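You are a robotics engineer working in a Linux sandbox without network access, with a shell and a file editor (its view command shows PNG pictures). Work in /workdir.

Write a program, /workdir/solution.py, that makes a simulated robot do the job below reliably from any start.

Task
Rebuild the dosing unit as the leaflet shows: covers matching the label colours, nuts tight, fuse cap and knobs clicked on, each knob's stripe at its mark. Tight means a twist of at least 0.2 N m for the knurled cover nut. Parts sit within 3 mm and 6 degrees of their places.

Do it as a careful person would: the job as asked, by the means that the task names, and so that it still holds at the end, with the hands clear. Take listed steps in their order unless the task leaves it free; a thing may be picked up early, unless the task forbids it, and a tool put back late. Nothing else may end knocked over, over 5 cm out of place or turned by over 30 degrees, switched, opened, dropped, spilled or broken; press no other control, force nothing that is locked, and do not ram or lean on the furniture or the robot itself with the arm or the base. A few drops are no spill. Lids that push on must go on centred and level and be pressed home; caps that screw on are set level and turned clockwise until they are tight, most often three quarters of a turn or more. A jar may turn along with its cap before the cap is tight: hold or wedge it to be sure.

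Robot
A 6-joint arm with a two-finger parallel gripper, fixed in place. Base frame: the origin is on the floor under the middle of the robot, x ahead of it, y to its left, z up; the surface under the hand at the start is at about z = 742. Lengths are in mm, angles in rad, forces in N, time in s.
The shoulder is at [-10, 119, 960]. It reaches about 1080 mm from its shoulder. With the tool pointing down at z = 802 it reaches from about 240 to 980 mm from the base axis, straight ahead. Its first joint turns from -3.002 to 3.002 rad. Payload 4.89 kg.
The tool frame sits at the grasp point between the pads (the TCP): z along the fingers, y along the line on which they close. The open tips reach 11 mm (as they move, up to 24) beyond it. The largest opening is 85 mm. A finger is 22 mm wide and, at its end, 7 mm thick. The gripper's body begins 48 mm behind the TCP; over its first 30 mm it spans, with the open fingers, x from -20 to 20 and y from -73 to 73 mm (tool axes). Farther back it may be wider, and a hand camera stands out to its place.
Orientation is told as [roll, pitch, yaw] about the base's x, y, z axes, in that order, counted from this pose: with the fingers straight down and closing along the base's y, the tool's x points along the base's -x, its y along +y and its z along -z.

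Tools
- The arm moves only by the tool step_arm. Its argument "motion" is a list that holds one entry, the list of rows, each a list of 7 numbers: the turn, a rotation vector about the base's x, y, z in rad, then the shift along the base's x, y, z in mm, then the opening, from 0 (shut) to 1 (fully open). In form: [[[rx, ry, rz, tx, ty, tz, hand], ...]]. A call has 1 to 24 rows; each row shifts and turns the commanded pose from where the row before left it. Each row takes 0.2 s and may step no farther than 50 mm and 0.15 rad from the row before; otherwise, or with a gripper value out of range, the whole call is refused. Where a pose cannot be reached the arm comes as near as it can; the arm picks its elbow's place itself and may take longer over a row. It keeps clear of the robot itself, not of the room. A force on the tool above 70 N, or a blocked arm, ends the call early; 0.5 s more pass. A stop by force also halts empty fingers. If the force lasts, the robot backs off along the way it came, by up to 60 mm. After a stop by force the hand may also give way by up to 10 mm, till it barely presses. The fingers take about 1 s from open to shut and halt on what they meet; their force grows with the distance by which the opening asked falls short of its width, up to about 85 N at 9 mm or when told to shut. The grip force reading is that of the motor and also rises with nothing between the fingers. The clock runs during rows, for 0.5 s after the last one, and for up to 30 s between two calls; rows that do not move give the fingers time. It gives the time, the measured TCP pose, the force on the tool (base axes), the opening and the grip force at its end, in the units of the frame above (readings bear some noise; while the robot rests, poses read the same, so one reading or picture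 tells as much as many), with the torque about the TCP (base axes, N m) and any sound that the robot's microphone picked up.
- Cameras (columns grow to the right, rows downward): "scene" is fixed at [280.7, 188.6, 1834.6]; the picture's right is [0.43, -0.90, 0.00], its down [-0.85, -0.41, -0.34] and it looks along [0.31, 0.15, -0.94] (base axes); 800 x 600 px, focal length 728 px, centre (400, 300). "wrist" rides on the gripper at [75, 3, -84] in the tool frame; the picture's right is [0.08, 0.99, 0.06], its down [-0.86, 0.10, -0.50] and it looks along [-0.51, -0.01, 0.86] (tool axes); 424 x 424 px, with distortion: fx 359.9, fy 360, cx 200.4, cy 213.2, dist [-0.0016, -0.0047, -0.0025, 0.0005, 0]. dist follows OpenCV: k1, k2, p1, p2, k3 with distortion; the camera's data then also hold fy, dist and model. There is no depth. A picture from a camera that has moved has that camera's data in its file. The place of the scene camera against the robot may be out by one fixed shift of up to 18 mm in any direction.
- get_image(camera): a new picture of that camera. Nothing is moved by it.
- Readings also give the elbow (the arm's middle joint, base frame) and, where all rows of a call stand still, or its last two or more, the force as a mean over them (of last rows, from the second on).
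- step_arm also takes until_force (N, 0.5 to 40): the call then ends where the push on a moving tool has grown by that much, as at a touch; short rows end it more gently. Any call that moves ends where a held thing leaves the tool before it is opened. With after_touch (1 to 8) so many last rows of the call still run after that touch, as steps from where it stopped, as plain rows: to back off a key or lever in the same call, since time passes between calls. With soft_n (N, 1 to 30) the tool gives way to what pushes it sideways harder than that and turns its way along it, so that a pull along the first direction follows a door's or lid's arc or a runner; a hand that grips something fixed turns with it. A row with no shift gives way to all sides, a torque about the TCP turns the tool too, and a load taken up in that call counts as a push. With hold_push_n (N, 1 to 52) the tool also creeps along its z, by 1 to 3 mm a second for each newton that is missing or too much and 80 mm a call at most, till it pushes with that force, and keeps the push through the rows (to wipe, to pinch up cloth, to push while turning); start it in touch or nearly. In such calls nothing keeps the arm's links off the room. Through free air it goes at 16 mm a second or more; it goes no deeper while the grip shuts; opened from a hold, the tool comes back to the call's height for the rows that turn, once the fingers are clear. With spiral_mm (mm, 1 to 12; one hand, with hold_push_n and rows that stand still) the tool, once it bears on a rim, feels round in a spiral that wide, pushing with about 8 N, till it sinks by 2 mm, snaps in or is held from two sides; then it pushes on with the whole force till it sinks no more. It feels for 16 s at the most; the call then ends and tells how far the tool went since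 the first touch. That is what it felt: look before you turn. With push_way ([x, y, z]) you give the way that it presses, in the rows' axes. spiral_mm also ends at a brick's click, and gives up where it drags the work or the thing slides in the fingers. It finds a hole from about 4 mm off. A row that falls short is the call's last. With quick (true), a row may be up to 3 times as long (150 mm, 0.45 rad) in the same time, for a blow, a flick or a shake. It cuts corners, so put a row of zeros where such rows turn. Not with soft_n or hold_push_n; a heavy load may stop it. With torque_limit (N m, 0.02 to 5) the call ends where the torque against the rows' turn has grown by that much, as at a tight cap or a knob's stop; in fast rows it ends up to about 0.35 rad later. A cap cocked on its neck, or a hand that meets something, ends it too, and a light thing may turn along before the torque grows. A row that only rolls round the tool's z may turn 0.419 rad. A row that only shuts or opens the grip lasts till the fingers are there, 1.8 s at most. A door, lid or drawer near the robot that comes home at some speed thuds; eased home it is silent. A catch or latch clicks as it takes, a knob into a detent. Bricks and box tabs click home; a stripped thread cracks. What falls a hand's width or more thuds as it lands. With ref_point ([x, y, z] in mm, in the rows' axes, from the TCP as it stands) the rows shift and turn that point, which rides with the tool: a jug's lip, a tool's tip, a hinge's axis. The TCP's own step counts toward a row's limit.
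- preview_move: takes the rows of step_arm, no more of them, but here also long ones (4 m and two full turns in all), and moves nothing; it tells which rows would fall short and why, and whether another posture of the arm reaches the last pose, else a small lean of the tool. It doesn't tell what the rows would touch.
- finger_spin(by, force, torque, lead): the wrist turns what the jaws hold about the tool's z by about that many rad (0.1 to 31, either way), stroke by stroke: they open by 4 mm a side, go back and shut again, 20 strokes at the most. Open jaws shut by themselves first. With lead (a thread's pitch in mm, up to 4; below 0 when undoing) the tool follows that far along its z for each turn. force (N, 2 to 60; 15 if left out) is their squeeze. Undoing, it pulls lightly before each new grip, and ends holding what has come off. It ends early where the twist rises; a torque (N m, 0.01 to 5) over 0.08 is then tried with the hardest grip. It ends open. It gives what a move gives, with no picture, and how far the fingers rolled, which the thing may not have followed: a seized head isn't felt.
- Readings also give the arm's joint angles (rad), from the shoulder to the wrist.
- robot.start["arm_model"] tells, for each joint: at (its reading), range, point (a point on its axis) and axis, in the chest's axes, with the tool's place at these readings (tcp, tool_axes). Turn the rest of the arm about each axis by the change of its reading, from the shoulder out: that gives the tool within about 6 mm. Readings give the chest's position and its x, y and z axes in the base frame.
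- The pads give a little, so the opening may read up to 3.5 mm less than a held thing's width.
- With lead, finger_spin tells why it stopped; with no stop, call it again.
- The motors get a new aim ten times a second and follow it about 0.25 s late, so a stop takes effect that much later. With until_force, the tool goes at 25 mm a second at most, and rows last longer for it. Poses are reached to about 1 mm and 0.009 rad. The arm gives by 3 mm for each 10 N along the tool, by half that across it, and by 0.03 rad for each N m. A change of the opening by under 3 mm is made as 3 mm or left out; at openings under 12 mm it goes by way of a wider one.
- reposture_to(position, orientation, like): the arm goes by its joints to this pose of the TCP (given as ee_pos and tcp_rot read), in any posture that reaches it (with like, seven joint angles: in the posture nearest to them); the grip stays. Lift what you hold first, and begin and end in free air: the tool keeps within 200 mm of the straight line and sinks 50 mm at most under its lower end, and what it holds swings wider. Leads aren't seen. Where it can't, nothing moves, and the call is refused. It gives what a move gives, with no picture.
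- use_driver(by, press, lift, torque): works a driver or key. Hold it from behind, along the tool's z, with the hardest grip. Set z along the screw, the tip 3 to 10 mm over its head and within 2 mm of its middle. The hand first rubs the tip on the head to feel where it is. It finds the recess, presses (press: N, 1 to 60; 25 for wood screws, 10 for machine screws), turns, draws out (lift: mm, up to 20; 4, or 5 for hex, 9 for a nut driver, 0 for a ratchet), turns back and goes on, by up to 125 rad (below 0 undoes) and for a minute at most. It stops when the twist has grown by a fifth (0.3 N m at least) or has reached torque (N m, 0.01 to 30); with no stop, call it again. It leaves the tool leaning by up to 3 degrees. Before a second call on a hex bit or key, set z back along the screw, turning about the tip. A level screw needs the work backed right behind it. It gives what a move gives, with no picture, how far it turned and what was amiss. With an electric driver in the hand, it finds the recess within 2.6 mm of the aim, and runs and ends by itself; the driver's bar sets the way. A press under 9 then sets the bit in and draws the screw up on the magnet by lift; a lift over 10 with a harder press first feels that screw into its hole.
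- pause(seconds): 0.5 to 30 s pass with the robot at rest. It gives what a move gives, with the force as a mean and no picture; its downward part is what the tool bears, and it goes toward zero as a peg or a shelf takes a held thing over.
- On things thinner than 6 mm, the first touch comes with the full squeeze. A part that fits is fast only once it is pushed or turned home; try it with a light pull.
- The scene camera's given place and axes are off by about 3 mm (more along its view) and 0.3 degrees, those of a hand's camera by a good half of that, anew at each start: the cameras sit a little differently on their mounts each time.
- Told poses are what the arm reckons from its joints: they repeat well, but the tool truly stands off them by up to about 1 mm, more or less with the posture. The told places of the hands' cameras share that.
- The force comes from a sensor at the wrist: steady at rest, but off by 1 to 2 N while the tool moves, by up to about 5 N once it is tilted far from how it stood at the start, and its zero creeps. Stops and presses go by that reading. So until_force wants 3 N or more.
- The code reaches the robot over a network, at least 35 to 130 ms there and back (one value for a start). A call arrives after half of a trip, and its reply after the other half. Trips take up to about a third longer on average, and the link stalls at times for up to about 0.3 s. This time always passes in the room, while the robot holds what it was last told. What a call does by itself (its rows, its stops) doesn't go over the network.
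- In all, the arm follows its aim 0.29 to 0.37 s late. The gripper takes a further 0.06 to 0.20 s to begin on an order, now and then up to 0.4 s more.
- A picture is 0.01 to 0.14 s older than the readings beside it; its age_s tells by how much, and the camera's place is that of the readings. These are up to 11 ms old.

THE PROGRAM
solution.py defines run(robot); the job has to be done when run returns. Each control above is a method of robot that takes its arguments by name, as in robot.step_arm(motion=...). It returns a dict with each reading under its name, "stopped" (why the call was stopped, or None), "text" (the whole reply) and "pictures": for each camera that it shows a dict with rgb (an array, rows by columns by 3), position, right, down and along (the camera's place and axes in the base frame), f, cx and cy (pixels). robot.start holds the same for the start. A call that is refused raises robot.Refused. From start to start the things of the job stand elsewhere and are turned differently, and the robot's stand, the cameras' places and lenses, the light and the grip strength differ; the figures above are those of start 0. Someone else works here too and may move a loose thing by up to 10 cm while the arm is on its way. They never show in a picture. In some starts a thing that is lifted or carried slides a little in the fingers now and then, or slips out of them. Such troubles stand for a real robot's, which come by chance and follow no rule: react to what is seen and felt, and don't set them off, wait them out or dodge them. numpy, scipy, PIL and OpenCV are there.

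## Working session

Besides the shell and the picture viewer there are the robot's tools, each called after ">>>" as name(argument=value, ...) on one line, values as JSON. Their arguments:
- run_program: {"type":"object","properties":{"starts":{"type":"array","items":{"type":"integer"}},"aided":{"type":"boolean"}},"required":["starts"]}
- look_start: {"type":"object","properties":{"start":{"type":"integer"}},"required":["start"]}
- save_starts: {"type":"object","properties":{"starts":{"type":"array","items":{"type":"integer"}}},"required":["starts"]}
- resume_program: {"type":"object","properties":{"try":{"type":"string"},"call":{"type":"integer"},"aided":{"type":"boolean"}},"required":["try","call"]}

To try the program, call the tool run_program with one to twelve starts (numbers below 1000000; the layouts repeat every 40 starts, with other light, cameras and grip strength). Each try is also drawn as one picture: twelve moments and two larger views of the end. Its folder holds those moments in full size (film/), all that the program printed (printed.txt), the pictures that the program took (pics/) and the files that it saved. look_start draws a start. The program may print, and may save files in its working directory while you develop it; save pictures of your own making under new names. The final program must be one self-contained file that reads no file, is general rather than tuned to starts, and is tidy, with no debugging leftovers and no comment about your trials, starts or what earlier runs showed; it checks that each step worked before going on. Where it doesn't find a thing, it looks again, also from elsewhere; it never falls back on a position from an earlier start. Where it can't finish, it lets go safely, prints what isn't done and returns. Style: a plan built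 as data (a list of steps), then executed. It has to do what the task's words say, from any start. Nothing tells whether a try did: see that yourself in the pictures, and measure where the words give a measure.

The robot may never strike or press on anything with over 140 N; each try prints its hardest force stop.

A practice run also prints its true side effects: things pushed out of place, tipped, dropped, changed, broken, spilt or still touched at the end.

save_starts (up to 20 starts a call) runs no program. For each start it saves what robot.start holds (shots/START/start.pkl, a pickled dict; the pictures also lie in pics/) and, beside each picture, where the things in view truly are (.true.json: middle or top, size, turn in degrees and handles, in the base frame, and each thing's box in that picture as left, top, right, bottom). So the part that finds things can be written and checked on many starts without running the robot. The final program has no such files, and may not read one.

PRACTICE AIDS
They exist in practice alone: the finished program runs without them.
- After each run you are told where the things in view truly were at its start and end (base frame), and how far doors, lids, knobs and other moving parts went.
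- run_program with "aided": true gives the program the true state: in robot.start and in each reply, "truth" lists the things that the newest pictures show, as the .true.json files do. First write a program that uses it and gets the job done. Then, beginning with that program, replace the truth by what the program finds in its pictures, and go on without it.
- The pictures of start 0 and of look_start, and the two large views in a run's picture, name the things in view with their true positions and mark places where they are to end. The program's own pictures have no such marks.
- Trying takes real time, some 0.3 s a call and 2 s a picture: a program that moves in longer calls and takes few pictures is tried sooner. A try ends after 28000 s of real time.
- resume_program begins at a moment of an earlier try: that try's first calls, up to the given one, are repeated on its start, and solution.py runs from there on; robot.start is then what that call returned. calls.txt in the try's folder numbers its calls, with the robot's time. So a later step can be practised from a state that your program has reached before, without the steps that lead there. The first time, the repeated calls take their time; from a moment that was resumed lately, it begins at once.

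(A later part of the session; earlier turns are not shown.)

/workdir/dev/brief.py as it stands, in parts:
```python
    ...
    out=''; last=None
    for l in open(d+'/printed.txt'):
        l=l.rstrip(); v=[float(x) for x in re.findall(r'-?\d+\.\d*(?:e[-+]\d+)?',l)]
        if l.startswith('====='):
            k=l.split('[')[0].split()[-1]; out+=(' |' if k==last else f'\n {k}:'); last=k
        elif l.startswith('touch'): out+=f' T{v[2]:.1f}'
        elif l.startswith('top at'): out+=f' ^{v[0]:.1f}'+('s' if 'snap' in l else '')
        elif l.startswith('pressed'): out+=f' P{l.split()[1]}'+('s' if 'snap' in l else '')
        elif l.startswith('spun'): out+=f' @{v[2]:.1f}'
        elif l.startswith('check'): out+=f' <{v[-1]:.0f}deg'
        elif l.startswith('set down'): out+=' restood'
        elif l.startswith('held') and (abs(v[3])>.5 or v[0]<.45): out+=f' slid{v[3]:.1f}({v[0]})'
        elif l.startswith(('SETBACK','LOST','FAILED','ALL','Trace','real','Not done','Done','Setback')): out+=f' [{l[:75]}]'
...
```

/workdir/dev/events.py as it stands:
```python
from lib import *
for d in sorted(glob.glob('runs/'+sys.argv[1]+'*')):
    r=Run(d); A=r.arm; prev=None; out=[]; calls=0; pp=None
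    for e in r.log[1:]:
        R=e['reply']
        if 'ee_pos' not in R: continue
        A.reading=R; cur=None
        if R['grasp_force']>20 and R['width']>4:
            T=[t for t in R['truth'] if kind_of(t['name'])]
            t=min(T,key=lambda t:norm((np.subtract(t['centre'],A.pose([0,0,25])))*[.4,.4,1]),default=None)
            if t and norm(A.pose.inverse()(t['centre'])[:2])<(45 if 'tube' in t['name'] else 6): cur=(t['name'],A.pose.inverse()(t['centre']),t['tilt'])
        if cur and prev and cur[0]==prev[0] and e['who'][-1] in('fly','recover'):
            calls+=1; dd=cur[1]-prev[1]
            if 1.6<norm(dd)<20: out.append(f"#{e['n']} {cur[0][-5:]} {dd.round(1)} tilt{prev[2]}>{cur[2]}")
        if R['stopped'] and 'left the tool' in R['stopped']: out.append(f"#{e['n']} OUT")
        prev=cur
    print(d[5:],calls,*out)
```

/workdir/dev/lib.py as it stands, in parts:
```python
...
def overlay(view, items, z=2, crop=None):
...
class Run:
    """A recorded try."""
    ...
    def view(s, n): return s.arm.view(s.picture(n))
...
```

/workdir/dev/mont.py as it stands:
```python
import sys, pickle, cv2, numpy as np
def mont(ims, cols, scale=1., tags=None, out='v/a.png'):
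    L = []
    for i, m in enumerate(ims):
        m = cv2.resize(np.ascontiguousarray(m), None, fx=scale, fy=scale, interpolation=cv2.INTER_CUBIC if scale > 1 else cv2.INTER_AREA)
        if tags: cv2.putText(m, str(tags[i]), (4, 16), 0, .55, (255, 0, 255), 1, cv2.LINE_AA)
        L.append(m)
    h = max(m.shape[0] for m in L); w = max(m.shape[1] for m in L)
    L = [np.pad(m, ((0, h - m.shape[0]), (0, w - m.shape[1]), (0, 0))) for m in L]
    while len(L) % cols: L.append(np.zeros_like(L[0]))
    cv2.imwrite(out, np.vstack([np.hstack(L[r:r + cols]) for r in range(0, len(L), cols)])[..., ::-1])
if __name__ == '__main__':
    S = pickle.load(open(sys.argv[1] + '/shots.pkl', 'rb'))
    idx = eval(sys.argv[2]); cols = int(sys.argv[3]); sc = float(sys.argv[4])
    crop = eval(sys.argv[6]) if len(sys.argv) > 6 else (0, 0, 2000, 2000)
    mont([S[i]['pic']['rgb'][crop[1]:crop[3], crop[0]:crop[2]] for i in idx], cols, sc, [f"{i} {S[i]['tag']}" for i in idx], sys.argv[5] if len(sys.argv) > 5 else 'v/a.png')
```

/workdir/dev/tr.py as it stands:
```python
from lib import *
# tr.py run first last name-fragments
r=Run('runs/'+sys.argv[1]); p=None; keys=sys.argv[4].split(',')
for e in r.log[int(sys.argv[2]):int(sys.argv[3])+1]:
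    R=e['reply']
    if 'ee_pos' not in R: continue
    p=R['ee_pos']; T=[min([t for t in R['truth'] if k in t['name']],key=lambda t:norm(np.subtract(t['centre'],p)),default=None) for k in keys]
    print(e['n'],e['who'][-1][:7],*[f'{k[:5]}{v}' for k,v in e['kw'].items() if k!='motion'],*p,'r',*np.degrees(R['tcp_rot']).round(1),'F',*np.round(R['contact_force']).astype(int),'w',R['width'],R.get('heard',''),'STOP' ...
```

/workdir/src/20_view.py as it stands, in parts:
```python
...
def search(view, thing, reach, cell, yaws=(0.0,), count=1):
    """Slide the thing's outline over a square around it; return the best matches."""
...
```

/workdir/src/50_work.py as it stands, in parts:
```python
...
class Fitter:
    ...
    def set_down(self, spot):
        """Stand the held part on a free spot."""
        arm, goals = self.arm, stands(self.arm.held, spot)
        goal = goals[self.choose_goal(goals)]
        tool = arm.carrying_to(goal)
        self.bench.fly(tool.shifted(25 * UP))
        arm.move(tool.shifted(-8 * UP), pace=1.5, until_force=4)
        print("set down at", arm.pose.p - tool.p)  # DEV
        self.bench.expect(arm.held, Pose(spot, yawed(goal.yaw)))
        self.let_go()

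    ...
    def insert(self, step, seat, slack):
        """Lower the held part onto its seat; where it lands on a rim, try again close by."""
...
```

>>> run_program(starts=[1004,1008,1015,1037,1006,1007,1009,1011,1012,1013,1014,1016], aided=true)

```text
start 1004: the program ran to its end; ended at 981 s after 430 calls; force stops 0; side effects: none; picture: runs/018_start1004/film.png
truly, at the start (base frame, mm): white dosing unit middle [456.0, 396.0, 797.0], turned -2.0 degrees; cream squeeze tube middle [500.0, 789.0, 764.0], turned -55.0 degrees; orange roller hub middle [515.0, 587.0, 767.0], turned -174.0 degrees; red pump cover middle [730.0, 200.0, 764.0], turned 162.0 degrees; cream squeeze tube middle [510.0, 668.0, 764.0], turned 142.0 degrees; orange roller hub middle [393.0, 797.0, 767.0], turned -127.0 degrees; blue pump cover middle [638.0, 638.0, 764.0], turned -81.0 degrees; cream squeeze tube middle [625.0, 177.0, 764.0], turned -51.0 degrees; orange roller hub middle [770.0, 92.0, 767.0], turned 16.0 degrees; yellow pump cover middle [621.0, 775.0, 764.0], turned -30.0 degrees; ceramic fuse middle [576.0, 24.0, 773.0], turned 151.0 degrees; knurled cover nut middle [424.0, 716.0, 760.0], turned 68.0 degrees; knurled cover nut middle [389.0, 645.0, 760.0], turned 44.0 degrees; black speed knob middle [660.0, 108.0, 762.0], turned 124.0 degrees; knurled cover nut middle [401.0, 593.0, 760.0], turned -140.0 degrees; knurled cover nut middle [549.0, 197.0, 760.0], turned 37.0 degrees
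truly, at the end (base frame, mm): white dosing unit middle [456.0, 396.0, 797.0], turned -2.0 degrees; cream squeeze tube middle [457.0, 417.0, 823.0], turned -2.0 degrees; red pump cover middle [356.0, 433.0, 840.0], turned 178.0 degrees; cream squeeze tube middle [356.0, 421.0, 823.0], turned -3.0 degrees; blue pump cover middle [457.0, 430.0, 840.0], turned -2.0 degrees; cream squeeze tube middle [558.0, 414.0, 823.0], turned -1.0 degrees; yellow pump cover middle [558.0, 426.0, 840.0], turned -2.0 degrees; knurled cover nut middle [599.0, 401.0, 841.0], turned -22.0 degrees; knurled cover nut middle [517.0, 452.0, 848.0], turned 71.0 degrees; black speed knob middle [454.0, 337.0, 821.0], turned 0.0 degrees; knurled cover nut middle [498.0, 404.0, 848.0], turned 113.0 degrees; knurled cover nut middle [416.0, 455.0, 848.0], turned -11.0 degrees; black speed knob middle [555.0, 334.0, 821.0], turned -1.0 degrees; knurled cover nut middle [315.0, 458.0, 848.0], turned -106.0 degrees; knurled cover nut middle [397.0, 407.0, 848.0], turned -58.0 degrees; black speed knob middle [353.0, 340.0, 821.0], turned -1.0 degrees

start 1008: the program ran to its end; ended at 1006 s after 423 calls; force stops 0; side effects: none; picture: runs/018_start1008/film.png
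truly, at the start (base frame, mm): white dosing unit middle [635.0, 199.0, 787.0], turned -105.0 degrees; cream squeeze tube middle [741.0, 578.0, 756.0], turned 93.0 degrees; orange roller hub middle [724.0, 413.0, 758.0], turned -100.0 degrees; red pump cover middle [752.0, 480.0, 756.0], turned -174.0 degrees; cream squeeze tube middle [877.0, 553.0, 756.0], turned 116.0 degrees; orange roller hub middle [649.0, 619.0, 758.0], turned -171.0 degrees; blue pump cover middle [632.0, -73.0, 756.0], turned -4.0 degrees; cream squeeze tube middle [882.0, 418.0, 756.0], turned 163.0 degrees; orange roller hub middle [753.0, -168.0, 758.0], turned 5.0 degrees; yellow pump cover middle [740.0, -89.0, 756.0], turned 93.0 degrees; ceramic fuse middle [489.0, -264.0, 764.0], turned -56.0 degrees; knurled cover nut middle [642.0, 560.0, 752.0], turned 179.0 degrees; knurled cover nut middle [663.0, 485.0, 752.0], turned 16.0 degrees; black speed knob middle [649.0, -138.0, 753.0], turned 59.0 degrees; knurled cover nut middle [620.0, 442.0, 752.0], turned 107.0 degrees; knurled cover nut middle [563.0, -97.0, 752.0], turned -72.0 degrees
truly, at the end (base frame, mm): white dosing unit middle [634.0, 200.0, 787.0], turned -105.0 degrees; cream squeeze tube middle [679.0, 288.0, 812.0], turned -105.0 degrees; red pump cover middle [691.0, 286.0, 829.0], turned -105.0 degrees; cream squeeze tube middle [629.0, 101.0, 812.0], turned -105.0 degrees; blue pump cover middle [666.0, 191.0, 829.0], turned 75.0 degrees; cream squeeze tube middle [655.0, 195.0, 812.0], turned -105.0 degrees; yellow pump cover middle [640.0, 97.0, 829.0], turned 75.0 degrees; knurled cover nut middle [673.0, 130.0, 836.0], turned -137.0 degrees; knurled cover nut middle [698.0, 224.0, 836.0], turned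 62.0 degrees; black speed knob middle [579.0, 215.0, 810.0], turned -106.0 degrees; knurled cover nut middle [633.0, 159.0, 836.0], turned 36.0 degrees; knurled cover nut middle [724.0, 318.0, 836.0], turned -20.0 degrees; black speed knob middle [554.0, 121.0, 810.0], turned -104.0 degrees; knurled cover nut middle [607.0, 65.0, 830.0], turned -158.0 degrees; knurled cover nut middle [658.0, 252.0, 836.0], turned 100.0 degrees; black speed knob middle [605.0, 308.0, 810.0], turned -106.0 degrees

start 1015: the program ran to its end; ended at 1192 s after 515 calls; force stops 0; side effects: none; picture: runs/018_start1015/film.png
truly, at the start (base frame, mm): white dosing unit middle [744.0, 151.0, 782.0], turned 166.0 degrees; cream squeeze tube middle [952.0, 563.0, 751.0], turned -81.0 degrees; orange roller hub middle [824.0, 389.0, 753.0], turned 42.0 degrees; red pump cover middle [701.0, -91.0, 751.0], turned 53.0 degrees; cream squeeze tube middle [861.0, 468.0, 751.0], turned 163.0 degrees; orange roller hub middle [764.0, 604.0, 753.0], turned 27.0 degrees; blue pump cover middle [952.0, 425.0, 751.0], turned 101.0 degrees; cream squeeze tube middle [794.0, -131.0, 751.0], turned 120.0 degrees; orange roller hub middle [777.0, -215.0, 754.0], turned -70.0 degrees; yellow pump cover middle [853.0, 577.0, 751.0], turned -27.0 degrees; ceramic fuse middle [537.0, -180.0, 759.0], turned 111.0 degrees; knurled cover nut middle [755.0, 548.0, 747.0], turned 100.0 degrees; knurled cover nut middle [771.0, 461.0, 747.0], turned 55.0 degrees; black speed knob middle [700.0, -167.0, 749.0], turned -146.0 degrees; knurled cover nut middle [774.0, 411.0, 747.0], turned -102.0 degrees; knurled cover nut middle [525.0, -29.0, 743.0], turned -165.0 degrees
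truly, at the end (base frame, mm): white dosing unit middle [744.0, 151.0, 782.0], turned 166.0 degrees; cream squeeze tube middle [647.0, 154.0, 807.0], turned 166.0 degrees; red pump cover middle [829.0, 98.0, 822.0], turned -13.0 degrees; cream squeeze tube middle [739.0, 132.0, 807.0], turned 166.0 degrees; blue pump cover middle [737.0, 120.0, 822.0], turned 166.0 degrees; cream squeeze tube middle [832.0, 109.0, 807.0], turned 166.0 degrees; yellow pump cover middle [644.0, 143.0, 822.0], turned -14.0 degrees; knurled cover nut middle [769.0, 89.0, 829.0], turned 87.0 degrees; knurled cover nut middle [796.0, 129.0, 829.0], turned 26.0 degrees; black speed knob middle [757.0, 205.0, 804.0], turned 165.0 degrees; knurled cover nut middle [861.0, 66.0, 829.0], turned -116.0 degrees; knurled cover nut middle [677.0, 112.0, 829.0], turned -177.0 degrees; black speed knob middle [665.0, 228.0, 804.0], turned 165.0 degrees; knurled cover nut middle [611.0, 175.0, 823.0], turned 26.0 degrees; knurled cover nut middle [703.0, 152.0, 829.0], turned 133.0 degrees; black speed knob middle [849.0, 182.0, 804.0], turned 166.0 degrees

start 1037: the program ran to its end; ended at 1090 s after 475 calls; force stops 0; side effects: none; picture: runs/018_start1037/film.png
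truly, at the start (base frame, mm): white dosing unit middle [485.0, 348.0, 790.0], turned 164.0 degrees; cream squeeze tube middle [637.0, 700.0, 761.0], turned -15.0 degrees; orange roller hub middle [531.0, 606.0, 763.0], turned 81.0 degrees; red pump cover middle [635.0, 791.0, 761.0], turned 171.0 degrees; cream squeeze tube middle [531.0, 692.0, 761.0], turned 19.0 degrees; orange roller hub middle [428.0, 772.0, 763.0], turned -179.0 degrees; blue pump cover middle [495.0, 783.0, 761.0], turned 92.0 degrees; cream squeeze tube middle [637.0, 114.0, 760.0], turned -28.0 degrees; orange roller hub middle [738.0, 41.0, 763.0], turned -82.0 degrees; yellow pump cover middle [741.0, 127.0, 760.0], turned 114.0 degrees; ceramic fuse middle [443.0, -105.0, 751.0], turned -97.0 degrees; knurled cover nut middle [440.0, 718.0, 757.0], turned -139.0 degrees; knurled cover nut middle [439.0, 675.0, 757.0], turned -131.0 degrees; black speed knob middle [675.0, 56.0, 758.0], turned -37.0 degrees; knurled cover nut middle [439.0, 610.0, 757.0], turned 167.0 degrees; knurled cover nut middle [512.0, 71.0, 757.0], turned -178.0 degrees
truly, at the end (base frame, mm): white dosing unit middle [484.0, 346.0, 790.0], turned 164.0 degrees; cream squeeze tube middle [479.0, 328.0, 813.0], turned 164.0 degrees; red pump cover middle [563.0, 293.0, 829.0], turned -15.0 degrees; cream squeeze tube middle [567.0, 303.0, 813.0], turned 164.0 degrees; blue pump cover middle [476.0, 317.0, 829.0], turned -15.0 degrees; cream squeeze tube middle [392.0, 352.0, 813.0], turned 164.0 degrees; yellow pump cover middle [388.0, 342.0, 829.0], turned 164.0 degrees; knurled cover nut middle [357.0, 373.0, 829.0], turned -29.0 degrees; knurled cover nut middle [418.0, 311.0, 835.0], turned -167.0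 degrees; black speed knob middle [410.0, 422.0, 811.0], turned 165.0 degrees; knurled cover nut middle [445.0, 348.0, 835.0], turned 168.0 degrees; knurled cover nut middle [594.0, 262.0, 835.0], turned 165.0 degrees; black speed knob middle [498.0, 398.0, 811.0], turned 164.0 degrees; knurled cover nut middle [533.0, 324.0, 835.0], turned 33.0 degrees; knurled cover nut middle [506.0, 286.0, 835.0], turned 131.0 degrees; black speed knob middle [586.0, 373.0, 811.0], turned 165.0 degrees

start 1006: the program ran to its end; ended at 942 s after 427 calls; force stops 0; side effects: none; picture: runs/018_start1006/film.png
truly, at the start (base frame, mm): white dosing unit middle [655.0, 264.0, 773.0], turned -142.0 degrees; cream squeeze tube middle [724.0, 715.0, 744.0], turned 145.0 degrees; orange roller hub middle [675.0, 497.0, 747.0], turned -126.0 degrees; red pump cover middle [614.0, 674.0, 744.0], turned -174.0 degrees; cream squeeze tube middle [928.0, 38.0, 744.0], turned -162.0 degrees; orange roller hub middle [506.0, 647.0, 747.0], turned 179.0 degrees; blue pump cover middle [651.0, 583.0, 744.0], turned 13.0 degrees; cream squeeze tube middle [792.0, 600.0, 744.0], turned -42.0 degrees; orange roller hub middle [907.0, -42.0, 747.0], turned -42.0 degrees; yellow pump cover middle [803.0, 60.0, 744.0], turned 71.0 degrees; ceramic fuse middle [661.0, -20.0, 752.0], turned -16.0 degrees; knurled cover nut middle [539.0, 598.0, 740.0], turned 65.0 degrees; knurled cover nut middle [569.0, 555.0, 740.0], turned 44.0 degrees; black speed knob middle [836.0, 9.0, 742.0], turned -60.0 degrees; knurled cover nut middle [591.0, 457.0, 740.0], turned 12.0 degrees; knurled cover nut middle [747.0, 100.0, 740.0], turned -135.0 degrees
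truly, at the end (base frame, mm): white dosing unit middle [656.0, 264.0, 773.0], turned -142.0 degrees; cream squeeze tube middle [668.0, 249.0, 797.0], turned -142.0 degrees; red pump cover middle [746.0, 297.0, 812.0], turned -142.0 degrees; cream squeeze tube middle [597.0, 193.0, 797.0], turned -141.0 degrees; blue pump cover middle [675.0, 240.0, 812.0], turned 38.0 degrees; cream squeeze tube middle [739.0, 306.0, 797.0], turned -141.0 degrees; yellow pump cover middle [604.0, 184.0, 812.0], turned 38.0 degrees; knurled cover nut middle [647.0, 191.0, 818.0], turned 102.0 degrees; knurled cover nut middle [632.0, 234.0, 818.0], turned 80.0 degrees; black speed knob middle [552.0, 249.0, 795.0], turned -141.0 degrees; knurled cover nut middle [717.0, 247.0, 818.0], turned 74.0 degrees; knurled cover nut middle [703.0, 291.0, 818.0], turned -22.0 degrees; black speed knob middle [623.0, 306.0, 795.0], turned -143.0 degrees; knurled cover nut middle [788.0, 303.0, 818.0], turned 137.0 degrees; knurled cover nut middle [561.0, 178.0, 813.0], turned -9.0 degrees; black speed knob middle [694.0, 362.0, 795.0], turned -142.0 degrees

start 1007: the program ran to its end; ended at 1110 s after 472 calls; force stops 0; side effects: none; picture: runs/018_start1007/film.png
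truly, at the start (base frame, mm): white dosing unit middle [718.0, 173.0, 779.0], turned 15.0 degrees; cream squeeze tube middle [834.0, 457.0, 748.0], turned 74.0 degrees; orange roller hub middle [792.0, 369.0, 750.0], turned -126.0 degrees; red pump cover middle [937.0, 399.0, 748.0], turned -41.0 degrees; cream squeeze tube middle [923.0, 533.0, 748.0], turned 45.0 degrees; orange roller hub middle [721.0, 587.0, 750.0], turned -60.0 degrees; blue pump cover middle [889.0, -124.0, 747.0], turned -128.0 degrees; cream squeeze tube middle [777.0, -91.0, 747.0], turned 19.0 degrees; orange roller hub middle [893.0, -232.0, 750.0], turned 96.0 degrees; yellow pump cover middle [836.0, 546.0, 748.0], turned 153.0 degrees; ceramic fuse middle [648.0, -248.0, 756.0], turned -106.0 degrees; knurled cover nut middle [724.0, 491.0, 743.0], turned -155.0 degrees; knurled cover nut middle [738.0, 448.0, 743.0], turned 31.0 degrees; black speed knob middle [808.0, -166.0, 745.0], turned -176.0 degrees; knurled cover nut middle [707.0, 385.0, 743.0], turned 33.0 degrees; knurled cover nut middle [633.0, -81.0, 743.0], turned 24.0 degrees
truly, at the end (base frame, mm): white dosing unit middle [717.0, 173.0, 779.0], turned 15.0 degrees; cream squeeze tube middle [617.0, 168.0, 805.0], turned 15.0 degrees; red pump cover middle [614.0, 180.0, 821.0], turned 15.0 degrees; cream squeeze tube middle [712.0, 194.0, 805.0], turned 15.0 degrees; blue pump cover middle [709.0, 205.0, 821.0], turned -165.0 degrees; cream squeeze tube middle [806.0, 220.0, 805.0], turned 15.0 degrees; yellow pump cover middle [803.0, 231.0, 821.0], turned -165.0 degrees; knurled cover nut middle [663.0, 217.0, 828.0], turned -125.0 degrees; knurled cover nut middle [659.0, 167.0, 828.0], turned 60.0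 degrees; black speed knob middle [827.0, 144.0, 802.0], turned 15.0 degrees; knurled cover nut middle [568.0, 191.0, 828.0], turned -58.0 degrees; knurled cover nut middle [754.0, 193.0, 828.0], turned 38.0 degrees; black speed knob middle [732.0, 118.0, 802.0], turned 16.0 degrees; knurled cover nut middle [848.0, 219.0, 822.0], turned -96.0 degrees; knurled cover nut middle [758.0, 243.0, 828.0], turned -107.0 degrees; black speed knob middle [637.0, 93.0, 802.0], turned 16.0 degrees

start 1009: the program ran to its end; ended at 606 s after 300 calls; force stops 0; side effects: none; picture: runs/018_start1009/film.png
truly, at the start (base frame, mm): white dosing unit middle [525.0, 322.0, 796.0], turned 159.0 degrees; cream squeeze tube middle [623.0, 716.0, 765.0], turned 67.0 degrees; orange roller hub middle [551.0, 558.0, 767.0], turned -8.0 degrees; red pump cover middle [677.0, 566.0, 765.0], turned -108.0 degrees; cream squeeze tube middle [710.0, 82.0, 764.0], turned 13.0 degrees; orange roller hub middle [541.0, 763.0, 767.0], turned -105.0 degrees; blue pump cover middle [711.0, 655.0, 765.0], turned -120.0 degrees; cream squeeze tube middle [626.0, 66.0, 764.0], turned -98.0 degrees; orange roller hub middle [704.0, -26.0, 767.0], turned 175.0 degrees; yellow pump cover middle [582.0, 635.0, 765.0], turned -161.0 degrees; ceramic fuse middle [487.0, -67.0, 772.0], turned 166.0 degrees; knurled cover nut middle [528.0, 695.0, 760.0], turned 160.0 degrees; knurled cover nut middle [482.0, 651.0, 760.0], turned -33.0 degrees; black speed knob middle [622.0, 3.0, 762.0], turned -175.0 degrees; knurled cover nut middle [482.0, 615.0, 760.0], turned -177.0 degrees; knurled cover nut middle [474.0, 101.0, 760.0], turned -23.0 degrees
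truly, at the end (base frame, mm): white dosing unit middle [525.0, 321.0, 796.0], turned 158.0 degrees; cream squeeze tube middle [427.0, 338.0, 821.0], turned 158.0 degrees; red pump cover middle [604.0, 256.0, 837.0], turned 158.0 degrees; cream squeeze tube middle [518.0, 302.0, 821.0], turned 158.0 degrees; blue pump cover middle [514.0, 291.0, 837.0], turned -21.0 degrees; cream squeeze tube middle [608.0, 267.0, 821.0], turned 158.0 degrees; yellow pump cover middle [424.0, 327.0, 837.0], turned 158.0 degrees; ceramic fuse middle [480.0, -49.0, 759.0], turned 67.0 degrees; knurled cover nut middle [528.0, 695.0, 760.0], turned 160.0 degrees; knurled cover nut middle [482.0, 651.0, 760.0], turned -33.0 degrees; black speed knob middle [622.0, 3.0, 762.0], turned -175.0 degrees; knurled cover nut middle [482.0, 615.0, 760.0], turned -177.0 degrees; knurled cover nut middle [474.0, 100.0, 760.0], turned -23.0 degrees; black speed knob middle [634.0, -47.0, 762.0], turned 18.0 degrees; knurled cover nut middle [464.0, -107.0, 760.0], turned -128.0 degrees; knurled cover nut middle [632.0, 219.0, 845.0], turned -134.0 degrees

start 1011: the program ran to its end; ended at 1143 s after 522 calls; force stops 0; side effects: none; picture: runs/018_start1011/film.png
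truly, at the start (base frame, mm): white dosing unit middle [504.0, 444.0, 789.0], turned 9.0 degrees; cream squeeze tube middle [496.0, 837.0, 759.0], turned -149.0 degrees; orange roller hub middle [545.0, 665.0, 761.0], turned 155.0 degrees; red pump cover middle [594.0, 193.0, 759.0], turned -169.0 degrees; cream squeeze tube middle [492.0, 746.0, 759.0], turned 43.0 degrees; orange roller hub middle [407.0, 830.0, 761.0], turned -95.0 degrees; blue pump cover middle [633.0, 718.0, 759.0], turned 120.0 degrees; cream squeeze tube middle [725.0, 216.0, 759.0], turned 158.0 degrees; orange roller hub middle [730.0, 142.0, 761.0], turned -93.0 degrees; yellow pump cover middle [603.0, 829.0, 759.0], turned -121.0 degrees; ceramic fuse middle [614.0, 8.0, 767.0], turned 112.0 degrees; knurled cover nut middle [406.0, 759.0, 755.0], turned -154.0 degrees; knurled cover nut middle [449.0, 683.0, 755.0], turned -179.0 degrees; black speed knob middle [662.0, 124.0, 757.0], turned -70.0 degrees; knurled cover nut middle [449.0, 628.0, 755.0], turned -151.0 degrees; knurled cover nut middle [544.0, 154.0, 755.0], turned 138.0 degrees
truly, at the end (base frame, mm): white dosing unit middle [503.0, 444.0, 789.0], turned 9.0 degrees; cream squeeze tube middle [591.0, 478.0, 813.0], turned 8.0 degrees; red pump cover middle [408.0, 460.0, 828.0], turned -171.0 degrees; cream squeeze tube middle [410.0, 449.0, 813.0], turned 9.0 degrees; blue pump cover middle [499.0, 475.0, 828.0], turned -171.0 degrees; cream squeeze tube middle [501.0, 464.0, 813.0], turned 9.0 degrees; yellow pump cover middle [589.0, 489.0, 828.0], turned -171.0 degrees; knurled cover nut middle [631.0, 473.0, 829.0], turned -148.0 degrees; knurled cover nut middle [548.0, 505.0, 836.0], turned -171.0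 degrees; black speed knob middle [512.0, 391.0, 811.0], turned 9.0 degrees; knurled cover nut middle [540.0, 459.0, 836.0], turned 108.0 degrees; knurled cover nut middle [457.0, 490.0, 836.0], turned 160.0 degrees; black speed knob middle [603.0, 405.0, 811.0], turned 7.0 degrees; knurled cover nut middle [449.0, 444.0, 836.0], turned -151.0 degrees; knurled cover nut middle [366.0, 476.0, 836.0], turned -42.0 degrees; black speed knob middle [420.0, 377.0, 811.0], turned 9.0 degrees

start 1012: the program ran to its end; ended at 1160 s after 490 calls; force stops 0; side effects: none; picture: runs/018_start1012/film.png
truly, at the start (base frame, mm): white dosing unit middle [631.0, 210.0, 779.0], turned 165.0 degrees; cream squeeze tube middle [915.0, 539.0, 751.0], turned 127.0 degrees; orange roller hub middle [772.0, 425.0, 753.0], turned -41.0 degrees; red pump cover middle [912.0, 426.0, 751.0], turned 115.0 degrees; cream squeeze tube middle [786.0, 528.0, 751.0], turned 27.0 degrees; orange roller hub middle [734.0, 667.0, 753.0], turned 131.0 degrees; blue pump cover middle [831.0, 614.0, 751.0], turned 136.0 degrees; cream squeeze tube middle [876.0, -95.0, 751.0], turned -131.0 degrees; orange roller hub middle [867.0, -176.0, 753.0], turned 105.0 degrees; yellow pump cover middle [764.0, -70.0, 751.0], turned -9.0 degrees; knurled cover nut middle [622.0, -128.0, 747.0], turned 93.0 degrees; knurled cover nut middle [728.0, 527.0, 747.0], turned 123.0 degrees; black speed knob middle [731.0, 560.0, 749.0], turned -110.0 degrees; knurled cover nut middle [696.0, 464.0, 747.0], turned 5.0 degrees; knurled cover nut middle [633.0, -52.0, 747.0], turned 61.0 degrees; black speed knob middle [616.0, -90.0, 748.0], turned 24.0 degrees
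truly, at the end (base frame, mm): white dosing unit middle [631.0, 210.0, 779.0], turned 165.0 degrees; cream squeeze tube middle [539.0, 214.0, 802.0], turned 166.0 degrees; red pump cover middle [709.0, 159.0, 817.0], turned 165.0 degrees; cream squeeze tube middle [711.0, 169.0, 802.0], turned 165.0 degrees; blue pump cover middle [623.0, 181.0, 817.0], turned 165.0 degrees; cream squeeze tube middle [627.0, 191.0, 802.0], turned 165.0 degrees; yellow pump cover middle [537.0, 203.0, 817.0], turned -15.0 degrees; knurled cover nut middle [679.0, 189.0, 825.0], turned 78.0 degrees; knurled cover nut middle [507.0, 233.0, 818.0], turned 107.0 degrees; black speed knob middle [558.0, 282.0, 800.0], turned 164.0 degrees; knurled cover nut middle [567.0, 174.0, 825.0], turned 30.0 degrees; knurled cover nut middle [739.0, 129.0, 825.0], turned 36.0 degrees; black speed knob middle [730.0, 237.0, 800.0], turned 168.0 degrees; knurled cover nut middle [593.0, 211.0, 825.0], turned 66.0 degrees; knurled cover nut middle [653.0, 151.0, 825.0], turned 133.0 degrees; black speed knob middle [644.0, 260.0, 800.0], turned 166.0 degrees

start 1013: the program ran to its end; ended at 959 s after 405 calls; force stops 0; side effects: none; picture: runs/018_start1013/film.png
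truly, at the start (base frame, mm): white dosing unit middle [622.0, 210.0, 782.0], turned -157.0 degrees; cream squeeze tube middle [752.0, 500.0, 749.0], turned 114.0 degrees; orange roller hub middle [639.0, 476.0, 752.0], turned -155.0 degrees; red pump cover middle [772.0, 38.0, 750.0], turned -67.0 degrees; cream squeeze tube middle [654.0, 542.0, 749.0], turned 83.0 degrees; orange roller hub middle [574.0, 672.0, 752.0], turned -134.0 degrees; blue pump cover middle [763.0, 611.0, 749.0], turned -6.0 degrees; cream squeeze tube middle [657.0, 4.0, 750.0], turned 37.0 degrees; orange roller hub middle [789.0, -51.0, 752.0], turned -78.0 degrees; yellow pump cover middle [659.0, 641.0, 749.0], turned 165.0 degrees; ceramic fuse middle [597.0, -149.0, 758.0], turned 104.0 degrees; knurled cover nut middle [547.0, 593.0, 745.0], turned 156.0 degrees; knurled cover nut middle [555.0, 533.0, 745.0], turned 134.0 degrees; black speed knob middle [705.0, -83.0, 747.0], turned -162.0 degrees; knurled cover nut middle [536.0, 487.0, 745.0], turned -63.0 degrees; knurled cover nut middle [582.0, -14.0, 745.0], turned -98.0 degrees
truly, at the end (base frame, mm): white dosing unit middle [621.0, 210.0, 782.0], turned -157.0 degrees; cream squeeze tube middle [538.0, 152.0, 808.0], turned -157.0 degrees; red pump cover middle [727.0, 218.0, 825.0], turned 23.0 degrees; cream squeeze tube middle [630.0, 191.0, 808.0], turned -158.0 degrees; blue pump cover middle [635.0, 179.0, 825.0], turned 23.0 degrees; cream squeeze tube middle [722.0, 229.0, 808.0], turned -157.0 degrees; yellow pump cover middle [542.0, 141.0, 825.0], turned -157.0 degrees; knurled cover nut middle [494.0, 147.0, 826.0], turned 173.0 degrees; knurled cover nut middle [589.0, 135.0, 833.0], turned 156.0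 degrees; black speed knob middle [506.0, 226.0, 806.0], turned -158.0 degrees; knurled cover nut middle [587.0, 186.0, 833.0], turned -57.0 degrees; knurled cover nut middle [682.0, 173.0, 833.0], turned -45.0 degrees; black speed knob middle [599.0, 264.0, 806.0], turned -159.0 degrees; knurled cover nut middle [775.0, 211.0, 833.0], turned 58.0 degrees; knurled cover nut middle [679.0, 224.0, 833.0], turned -83.0 degrees; black speed knob middle [692.0, 303.0, 806.0], turned -159.0 degrees

start 1014: the program ran to its end; ended at 939 s after 407 calls; force stops 0; side effects: none; picture: runs/018_start1014/film.png
truly, at the start (base frame, mm): white dosing unit middle [391.0, 487.0, 789.0], turned -11.0 degrees; cream squeeze tube middle [89.0, 783.0, 758.0], turned -142.0 degrees; orange roller hub middle [239.0, 701.0, 761.0], turned -4.0 degrees; red pump cover middle [704.0, 425.0, 759.0], turned -62.0 degrees; cream squeeze tube middle [105.0, 885.0, 758.0], turned 53.0 degrees; orange roller hub middle [46.0, 692.0, 761.0], turned -39.0 degrees; blue pump cover middle [254.0, 821.0, 758.0], turned 64.0 degrees; cream squeeze tube middle [608.0, 363.0, 759.0], turned 22.0 degrees; orange roller hub middle [758.0, 356.0, 761.0], turned -84.0 degrees; yellow pump cover middle [166.0, 717.0, 758.0], turned 89.0 degrees; ceramic fuse middle [720.0, 201.0, 767.0], turned -119.0 degrees; knurled cover nut middle [75.0, 661.0, 754.0], turned -136.0 degrees; knurled cover nut middle [140.0, 632.0, 754.0], turned 85.0 degrees; black speed knob middle [709.0, 339.0, 756.0], turned -62.0 degrees; knurled cover nut middle [214.0, 629.0, 754.0], turned -13.0 degrees; knurled cover nut middle [519.0, 197.0, 751.0], turned 9.0 degrees
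truly, at the end (base frame, mm): white dosing unit middle [391.0, 487.0, 789.0], turned -12.0 degrees; cream squeeze tube middle [302.0, 526.0, 814.0], turned -11.0 degrees; red pump cover middle [304.0, 537.0, 830.0], turned -12.0 degrees; cream squeeze tube middle [396.0, 506.0, 814.0], turned -12.0 degrees; blue pump cover middle [398.0, 518.0, 830.0], turned -12.0 degrees; cream squeeze tube middle [489.0, 487.0, 814.0], turned -11.0 degrees; yellow pump cover middle [492.0, 499.0, 830.0], turned -12.0 degrees; knurled cover nut middle [526.0, 468.0, 831.0], turned 126.0 degrees; knurled cover nut middle [432.0, 488.0, 838.0], turned 45.0 degrees; black speed knob middle [380.0, 432.0, 812.0], turned -13.0 degrees; knurled cover nut middle [457.0, 529.0, 838.0], turned 32.0 degrees; knurled cover nut middle [270.0, 568.0, 838.0], turned 73.0 degrees; black speed knob middle [474.0, 413.0, 812.0], turned -8.0 degrees; knurled cover nut middle [363.0, 549.0, 838.0], turned 21.0 degrees; knurled cover nut middle [338.0, 507.0, 838.0], turned -76.0 degrees; black speed knob middle [286.0, 451.0, 812.0], turned -11.0 degrees

start 1016: the program ran to its end; ended at 2041 s after 784 calls; force stops 0; side effects: none; picture: runs/018_start1016/film.png
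truly, at the start (base frame, mm): white dosing unit middle [578.0, 372.0, 790.0], turned 12.0 degrees; cream squeeze tube middle [543.0, 799.0, 758.0], turned 88.0 degrees; orange roller hub middle [559.0, 630.0, 760.0], turned -178.0 degrees; red pump cover middle [560.0, 705.0, 758.0], turned -27.0 degrees; cream squeeze tube middle [657.0, 802.0, 758.0], turned -23.0 degrees; orange roller hub middle [442.0, 816.0, 760.0], turned 161.0 degrees; blue pump cover middle [658.0, 640.0, 758.0], turned -1.0 degrees; cream squeeze tube middle [766.0, 199.0, 758.0], turned -158.0 degrees; orange roller hub middle [795.0, 121.0, 761.0], turned 109.0 degrees; yellow pump cover middle [666.0, 178.0, 758.0], turned 11.0 degrees; ceramic fuse middle [616.0, -6.0, 766.0], turned 120.0 degrees; knurled cover nut middle [460.0, 750.0, 754.0], turned -133.0 degrees; knurled cover nut middle [443.0, 718.0, 754.0], turned -96.0 degrees; black speed knob middle [697.0, 110.0, 756.0], turned 132.0 degrees; knurled cover nut middle [476.0, 643.0, 754.0], turned 76.0 degrees; knurled cover nut middle [552.0, 141.0, 754.0], turned 159.0 degrees
truly, at the end (base frame, mm): white dosing unit middle [578.0, 371.0, 790.0], turned 13.0 degrees; cream squeeze tube middle [574.0, 392.0, 816.0], turned 12.0 degrees; red pump cover middle [474.0, 382.0, 832.0], turned 13.0 degrees; cream squeeze tube middle [671.0, 413.0, 816.0], turned 12.0 degrees; blue pump cover middle [571.0, 404.0, 832.0], turned 13.0 degrees; cream squeeze tube middle [477.0, 370.0, 816.0], turned 12.0 degrees; yellow pump cover middle [668.0, 426.0, 832.0], turned 13.0 degrees; ceramic fuse middle [616.0, -6.0, 766.0], turned 120.0 degrees; knurled cover nut middle [622.0, 440.0, 841.0], turned -123.0 degrees; knurled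 cover nut middle [543.0, 640.0, 757.0], turned -5.0 degrees; black speed knob middle [697.0, 110.0, 756.0], turned 132.0 degrees; knurled cover nut middle [616.0, 389.0, 841.0], turned 103.0 degrees; knurled cover nut middle [526.0, 418.0, 841.0], turned 172.0 degrees; black speed knob middle [724.0, 49.0, 756.0], turned -145.0 degrees; knurled cover nut middle [429.0, 396.0, 841.0], turned 18.0 degrees; knurled cover nut middle [519.0, 368.0, 841.0], turned -119.0 degrees
```

```bash
cd /workdir; cat > dev/odd.py <<'E'
import sys,re,glob
# odd.py prefix : only the steps with something unusual
for d in sorted(glob.glob('runs/'+sys.argv[1]+'*')):
    S=[['','',0,False]]
    for l in open(d+'/printed.txt'):
        l=l.rstrip(); v=[float(x) for x in re.findall(r'-?\d+\.\d*(?:e[-+]\d+)?',l)]; s=S[-1]
        m=re.match(r'  #(\d+)',l)
        if m: n=m[1]
        if m and re.search('leant|hardest|thud|crack|blocked|passed its|left the tool|out of reach',l): s[1]+=f' !#{n} '+l[l.index('{',60) if '{' in l[60:] else 0:][:90]; s[3]=True
        if l.startswith('====='): S.append([l.split('[')[0].split()[-1]+f'{len(S)}#{n}','',0,False])
        elif l.startswith('touch'): s[2]+=1; s[1]+=f' T{v[2]:.1f}' if s[2]<9 else '.'; s[3]|=s[2]>5
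        elif l.startswith('top at'): s[1]+=f' ^{v[0]:.1f}'+('s' if 'snap' in l else '')
        elif l.startswith('pressed'): s[1]+=f' P{l.split()[1]}'+('s' if 'snap' in l else ''); s[3]|=int(l.split()[1])>52
        elif l.startswith('check'): s[1]+=f' <{v[-1]:.0f}deg'; s[3]|=abs(v[-1])>2.4
        elif l.startswith('set down'): s[1]+=' restood'
        elif l.startswith('held') and (abs(v[3])>.5 or v[0]<.45): s[1]+=f' slid{v[3]:.1f}({v[0]})'; s[3]=True
        elif l.startswith(('SETBACK','LOST','FAILED','Trace')): s[1]+=f' [#{n} {l[:60]}]' if l[:60] not in s[1] else '+'; s[3]=True; s[2]=0
        elif l.startswith('ALL'): d+=' OK'
    print(d[5:],*['\n   '+s[0]+s[1][:420] for s in S if s[3]])
E
python3 dev/odd.py 018; python3 dev/events.py 018 | grep '#'
```

```text
018_start1004 OK 
   tube1#24 slid2.4(0.62) T2.0 ^-0.1 
   tube2#42 [#47 SETBACK the tube is no longer where it was] T17.0 T0.5 ^-0.1 
   hub5#105 slid4.0(0.61) T1.6 ^-0.1 
   hub6#120 slid4.0(0.61) T0.5 ^0.1 
   cover9#165 restood slid-2.6(0.65) T-0.1 ^0.2
018_start1006 OK
018_start1007 OK 
   nut12#273 slid-3.0(0.77) T6.9
018_start1008 OK 
   fuse16#326 slid-2.1(0.59) T22.5 T1.6 ^-0.5
018_start1009 
   tube2#36 slid2.4(0.68) T0.1 ^-0.3 
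   nut10#208 !#216 {'stopped in row 6': 'the held thing left the tool; the commanded pose is now the measured [#216 SETBACK the arm was stopped (stopped in row 6: the held thin] [#217 LOST at [561.64 119.5  867.46]] T6.9 
   nut11#234 [#240 SETBACK the fingers met something beside the nut]+++++++ [#296 FAILED the front nut of the left pump could not be fitted]
018_start1011 OK 
   cover7#165 slid2.3(0.72) T0.3 ^-0.0 
   cover8#182 [#186 SETBACK the blue cover is no longer where it was] T0.3 ^0.2 
   cover9#207 !#219 {'heard': 'thud', 'stopped in row 6': 'the held thing left the tool; the commanded pose is [#219 SETBACK the arm was stopped (stopped in row 6: the held thin] [#220 LOST at [531.46 785.31 864.23]] restood T-0.4 ^0.3 
   fuse16#361 T21.8 T21.9 T21.9 T22.0 T21.7 T22.0 T22.0 T22.5......... [#404 SETBACK the fuse did not go in] T21.6 T22.0 T22.4 T22.1 T21.9 T21.2 T16.9 ^16.4 P25 P40 ^0.5
018_start1012 OK
018_start1013 OK 
   tube2#37 [#44 SETBACK the tube is no longer where it was] T-0.3 ^-0.2
018_start1014 OK 
   cover9#157 slid-2.1(0.74) T0.1 ^0.6 
   nut10#173 [#177 SETBACK the nut is no longer where it was] T6.4 
   fuse16#287 T19.1 ^19.3 P25 P40 P52 P52 P58 P62 ^0.8
018_start1015 OK 
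   tube2#35 restood slid2.9(0.66) T-0.2 ^0.3 
   hub5#119 [#124 SETBACK the hub is no longer where it was] restood T-0.0 ^-0.0 
   nut15#358 !#366 {'stopped in row 5': 'the held thing left the tool; the commanded pose is now the measured [#366 SETBACK the arm was stopped (stopped in row 5: the held thin] [#367 LOST at [502.83  46.8  854.24]] T5.4 ^0.1
018_start1016 
   hub6#144 [#148 SETBACK the hub is no longer where it was] slid4.9(0.73) T0.3 ^-0.0 
   nut13#262 !#270 {'heard': 'thud', 'stopped in row 7': 'the held thing left the tool; the commanded pose is [#270 SETBACK the arm was stopped (stopped in row 7: the held thin] [#271 LOST at [518.04 576.38 860.91]] T7.3 
   nut15#308 !#397 {'out of reach, approached as far as the arm can': "row 22 (row 22: the arm would meet the [#397 SETBACK the arm was stopped (out of reach)] !#398 {'out of reach, approached as far as the arm can': "row 1 (row 1: the arm would meet the r !#452 {'out of reach, approached as far as the arm can': "row 18 (row 18: the arm would meet the+ !#453 {'out of reach, approached as far as the arm can': "row 1 (row 1: the a
018_start1037 OK 
   tube3#54 slid7.5(0.65) T-0.4 ^0.3
018_start1004 16 #34  tube [1.1 1.  1.3] tilt0>0 #60  tube [-1.3  1.3 -0.5] tilt0>0 #113 r hub [ 0.3 -0.5  5.4] tilt0>0 #128 r hub [ 0.5 -0.7  4.3] tilt0>0 #189 cover [-0.7  0.3 -3.1] tilt0>0
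018_start1007 20 #46  tube [-1.4  0.5 -0.6] tilt0>0 #96  tube [-1.2  0.4 -1. ] tilt0>0 #112 r hub [-1.7  0.2  0.1] tilt0>0 #128 r hub [-0.3  0.9  3. ] tilt0>0 #452  knob [-1.3 -1.6 -0.2] tilt0>0
018_start1008 18 #112  tube [1.5 0.  0.7] tilt0>1 #387  knob [-0.2 -1.6 -0.4] tilt0>1
018_start1009 11 #45  tube [-1.5  0.7  1.6] tilt0>0 #216 OUT
018_start1011 19 #56  tube [-0.2 -0.9  2.1] tilt0>3 #174 cover [-0.5 -0.7  2.5] tilt0>0 #219 OUT
018_start1014 13 #117 r hub [-0.2  0.9  2. ] tilt0>0 #165 cover [ 0.1  1.  -2.9] tilt0>0
018_start1015 20 #64  tube [-0.5 -1.1  2.8] tilt0>0 #366 OUT
018_start1016 15 #58  tube [1.2 1.2 6.5] tilt0>8 #161 r hub [-0.6  0.7  4.9] tilt0>0 #270 OUT
018_start1037 21 #65  tube [-0.8 -1.   6.3] tilt0>0
```

```bash
cd /workdir; for a in "1009 213 218 nut" "1011 217 221 yellow" "1015 364 368 nut" "1016 268 272 nut"; do set -- $a; python3 dev/tr.py 018_start$1 $2 $3 $4 | cut -c1-120; grep "#$(($3-2)) " runs/018_start$1/printed.txt | head -1 | cut -c1-60; done; python3 - <<'E'
import sys; sys.path.insert(0,'dev')
from lib import *
ims=[]
r=Run('runs/018_start1009')
for n in [p for p in r.pics if p>217][:1]+[p for p in r.pics if p>234][:2]: ims.append(overlay(r.view(n),[],1))
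r=Run('runs/018_start1016')
for n in [p for p in r.pics if p>271][:1]: ims.append(overlay(r.view(n),[],1))
mont(ims,4,.8)
E
```

```text
213 pick 509.2 44.3 810.8 r 0.4 0.2 -20.3 F 0 0 0 w 31.2   | 474 101 760 -23 0 |
214 pick until8 509.4 44.1 781.2 r -0.1 0.0 -20.3 F 0 0 1 w 31.2   | 474 101 760 -23 0 |
215 grip 509.4 44.2 781.2 r -0.1 0.0 -20.8 F 0 0 0 w 20.4   | 474 100 760 -23 0 |
216 fly 561.9 119.7 895.2 r -0.5 -0.2 -10.7 F 0 0 0 w 0.0  STOP | 474 100 760 -23 0 |
217 grip 561.9 119.7 895.1 r -0.5 -0.2 -10.7 F 0 -1 0 w 0.0   | 474 100 760 -23 0 |
218 recover 561.8 119.7 935.0 r -0.5 -0.2 -10.7 F 0 -1 -1 w 0.0   | 474 100 760 -23 0 |
  #216 line_up/fly 9  t455.2 [561.9, 119.7, 895.2] [-0.009, 
217 pick until8 599.6 825.3 783.3 r -0.1 -20.0 50.1 F -1 0 1 w 32.3   | 603 829 759 -121 0 |
218 grip 599.5 825.3 783.4 r -0.1 -19.9 49.6 F -1 -1 1 w 22.7   | 603 830 759 -121 0 |
219 fly 527.7 780.5 897.9 r 0.0 -20.4 52.2 F 0 0 0 w 0.0 thud STOP | 600 827 759 -118 0 |
220 grip 527.8 780.6 898.2 r 0.0 -20.4 52.2 F -1 0 1 w 0.0   | 600 827 759 -118 0 |
221 recover 527.6 780.2 938.5 r 0.0 -20.4 52.2 F -1 -1 0 w 0.0   | 600 827 759 -118 0 |
  #219 set_down/fly 14  t429.7 [527.7, 780.5, 897.9] [0.0, -
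364 pick until8 471.8 9.0 764.2 r 0.2 -0.4 -20.0 F 1 0 0 w 31.3   | 677 111 829 -177 0 |
365 grip 471.8 9.0 764.3 r 0.3 -0.4 -20.0 F 1 0 1 w 20.4   | 677 111 829 -177 0 |
366 fly 502.8 46.6 882.5 r 0.0 -0.1 -12.6 F 1 -1 0 w 0.0  STOP | 677 111 829 -177 0 |
367 grip 502.9 46.7 882.5 r 0.2 -0.1 -12.6 F 1 -1 0 w 0.0   | 677 111 829 -177 0 |
368 recover 502.5 46.8 922.2 r 0.2 -0.1 -12.6 F 1 0 0 w 0.0   | 677 111 829 -177 0 |
  #366 line_up/fly 9  t746.2 [502.8, 46.6, 882.5] [0.0, -0.0
268 pick until8 437.1 716.7 775.2 r -0.2 -0.3 20.0 F -1 1 1 w 32.4   | 443 718 754 -96 0 |
269 grip 436.8 716.5 775.0 r 0.2 -0.4 19.6 F 0 1 1 w 22.4   | 443 719 754 -96 0 |
270 fly 511.9 575.5 889.0 r 0.4 -0.2 5.9 F -1 1 1 w 0.0 thud STOP | 543 641 757 -5 90 |
271 grip 511.9 575.6 889.1 r 0.3 -0.3 5.9 F -1 1 1 w 0.0   | 543 640 757 -5 90 |
272 recover 511.9 575.6 928.7 r 0.3 -0.3 5.9 F -1 1 0 w 0.0   | 526 418 841 172 0 |
  #270 line_up/fly 13  t542.0 [511.9, 575.5, 889.0] [0.007, 
```

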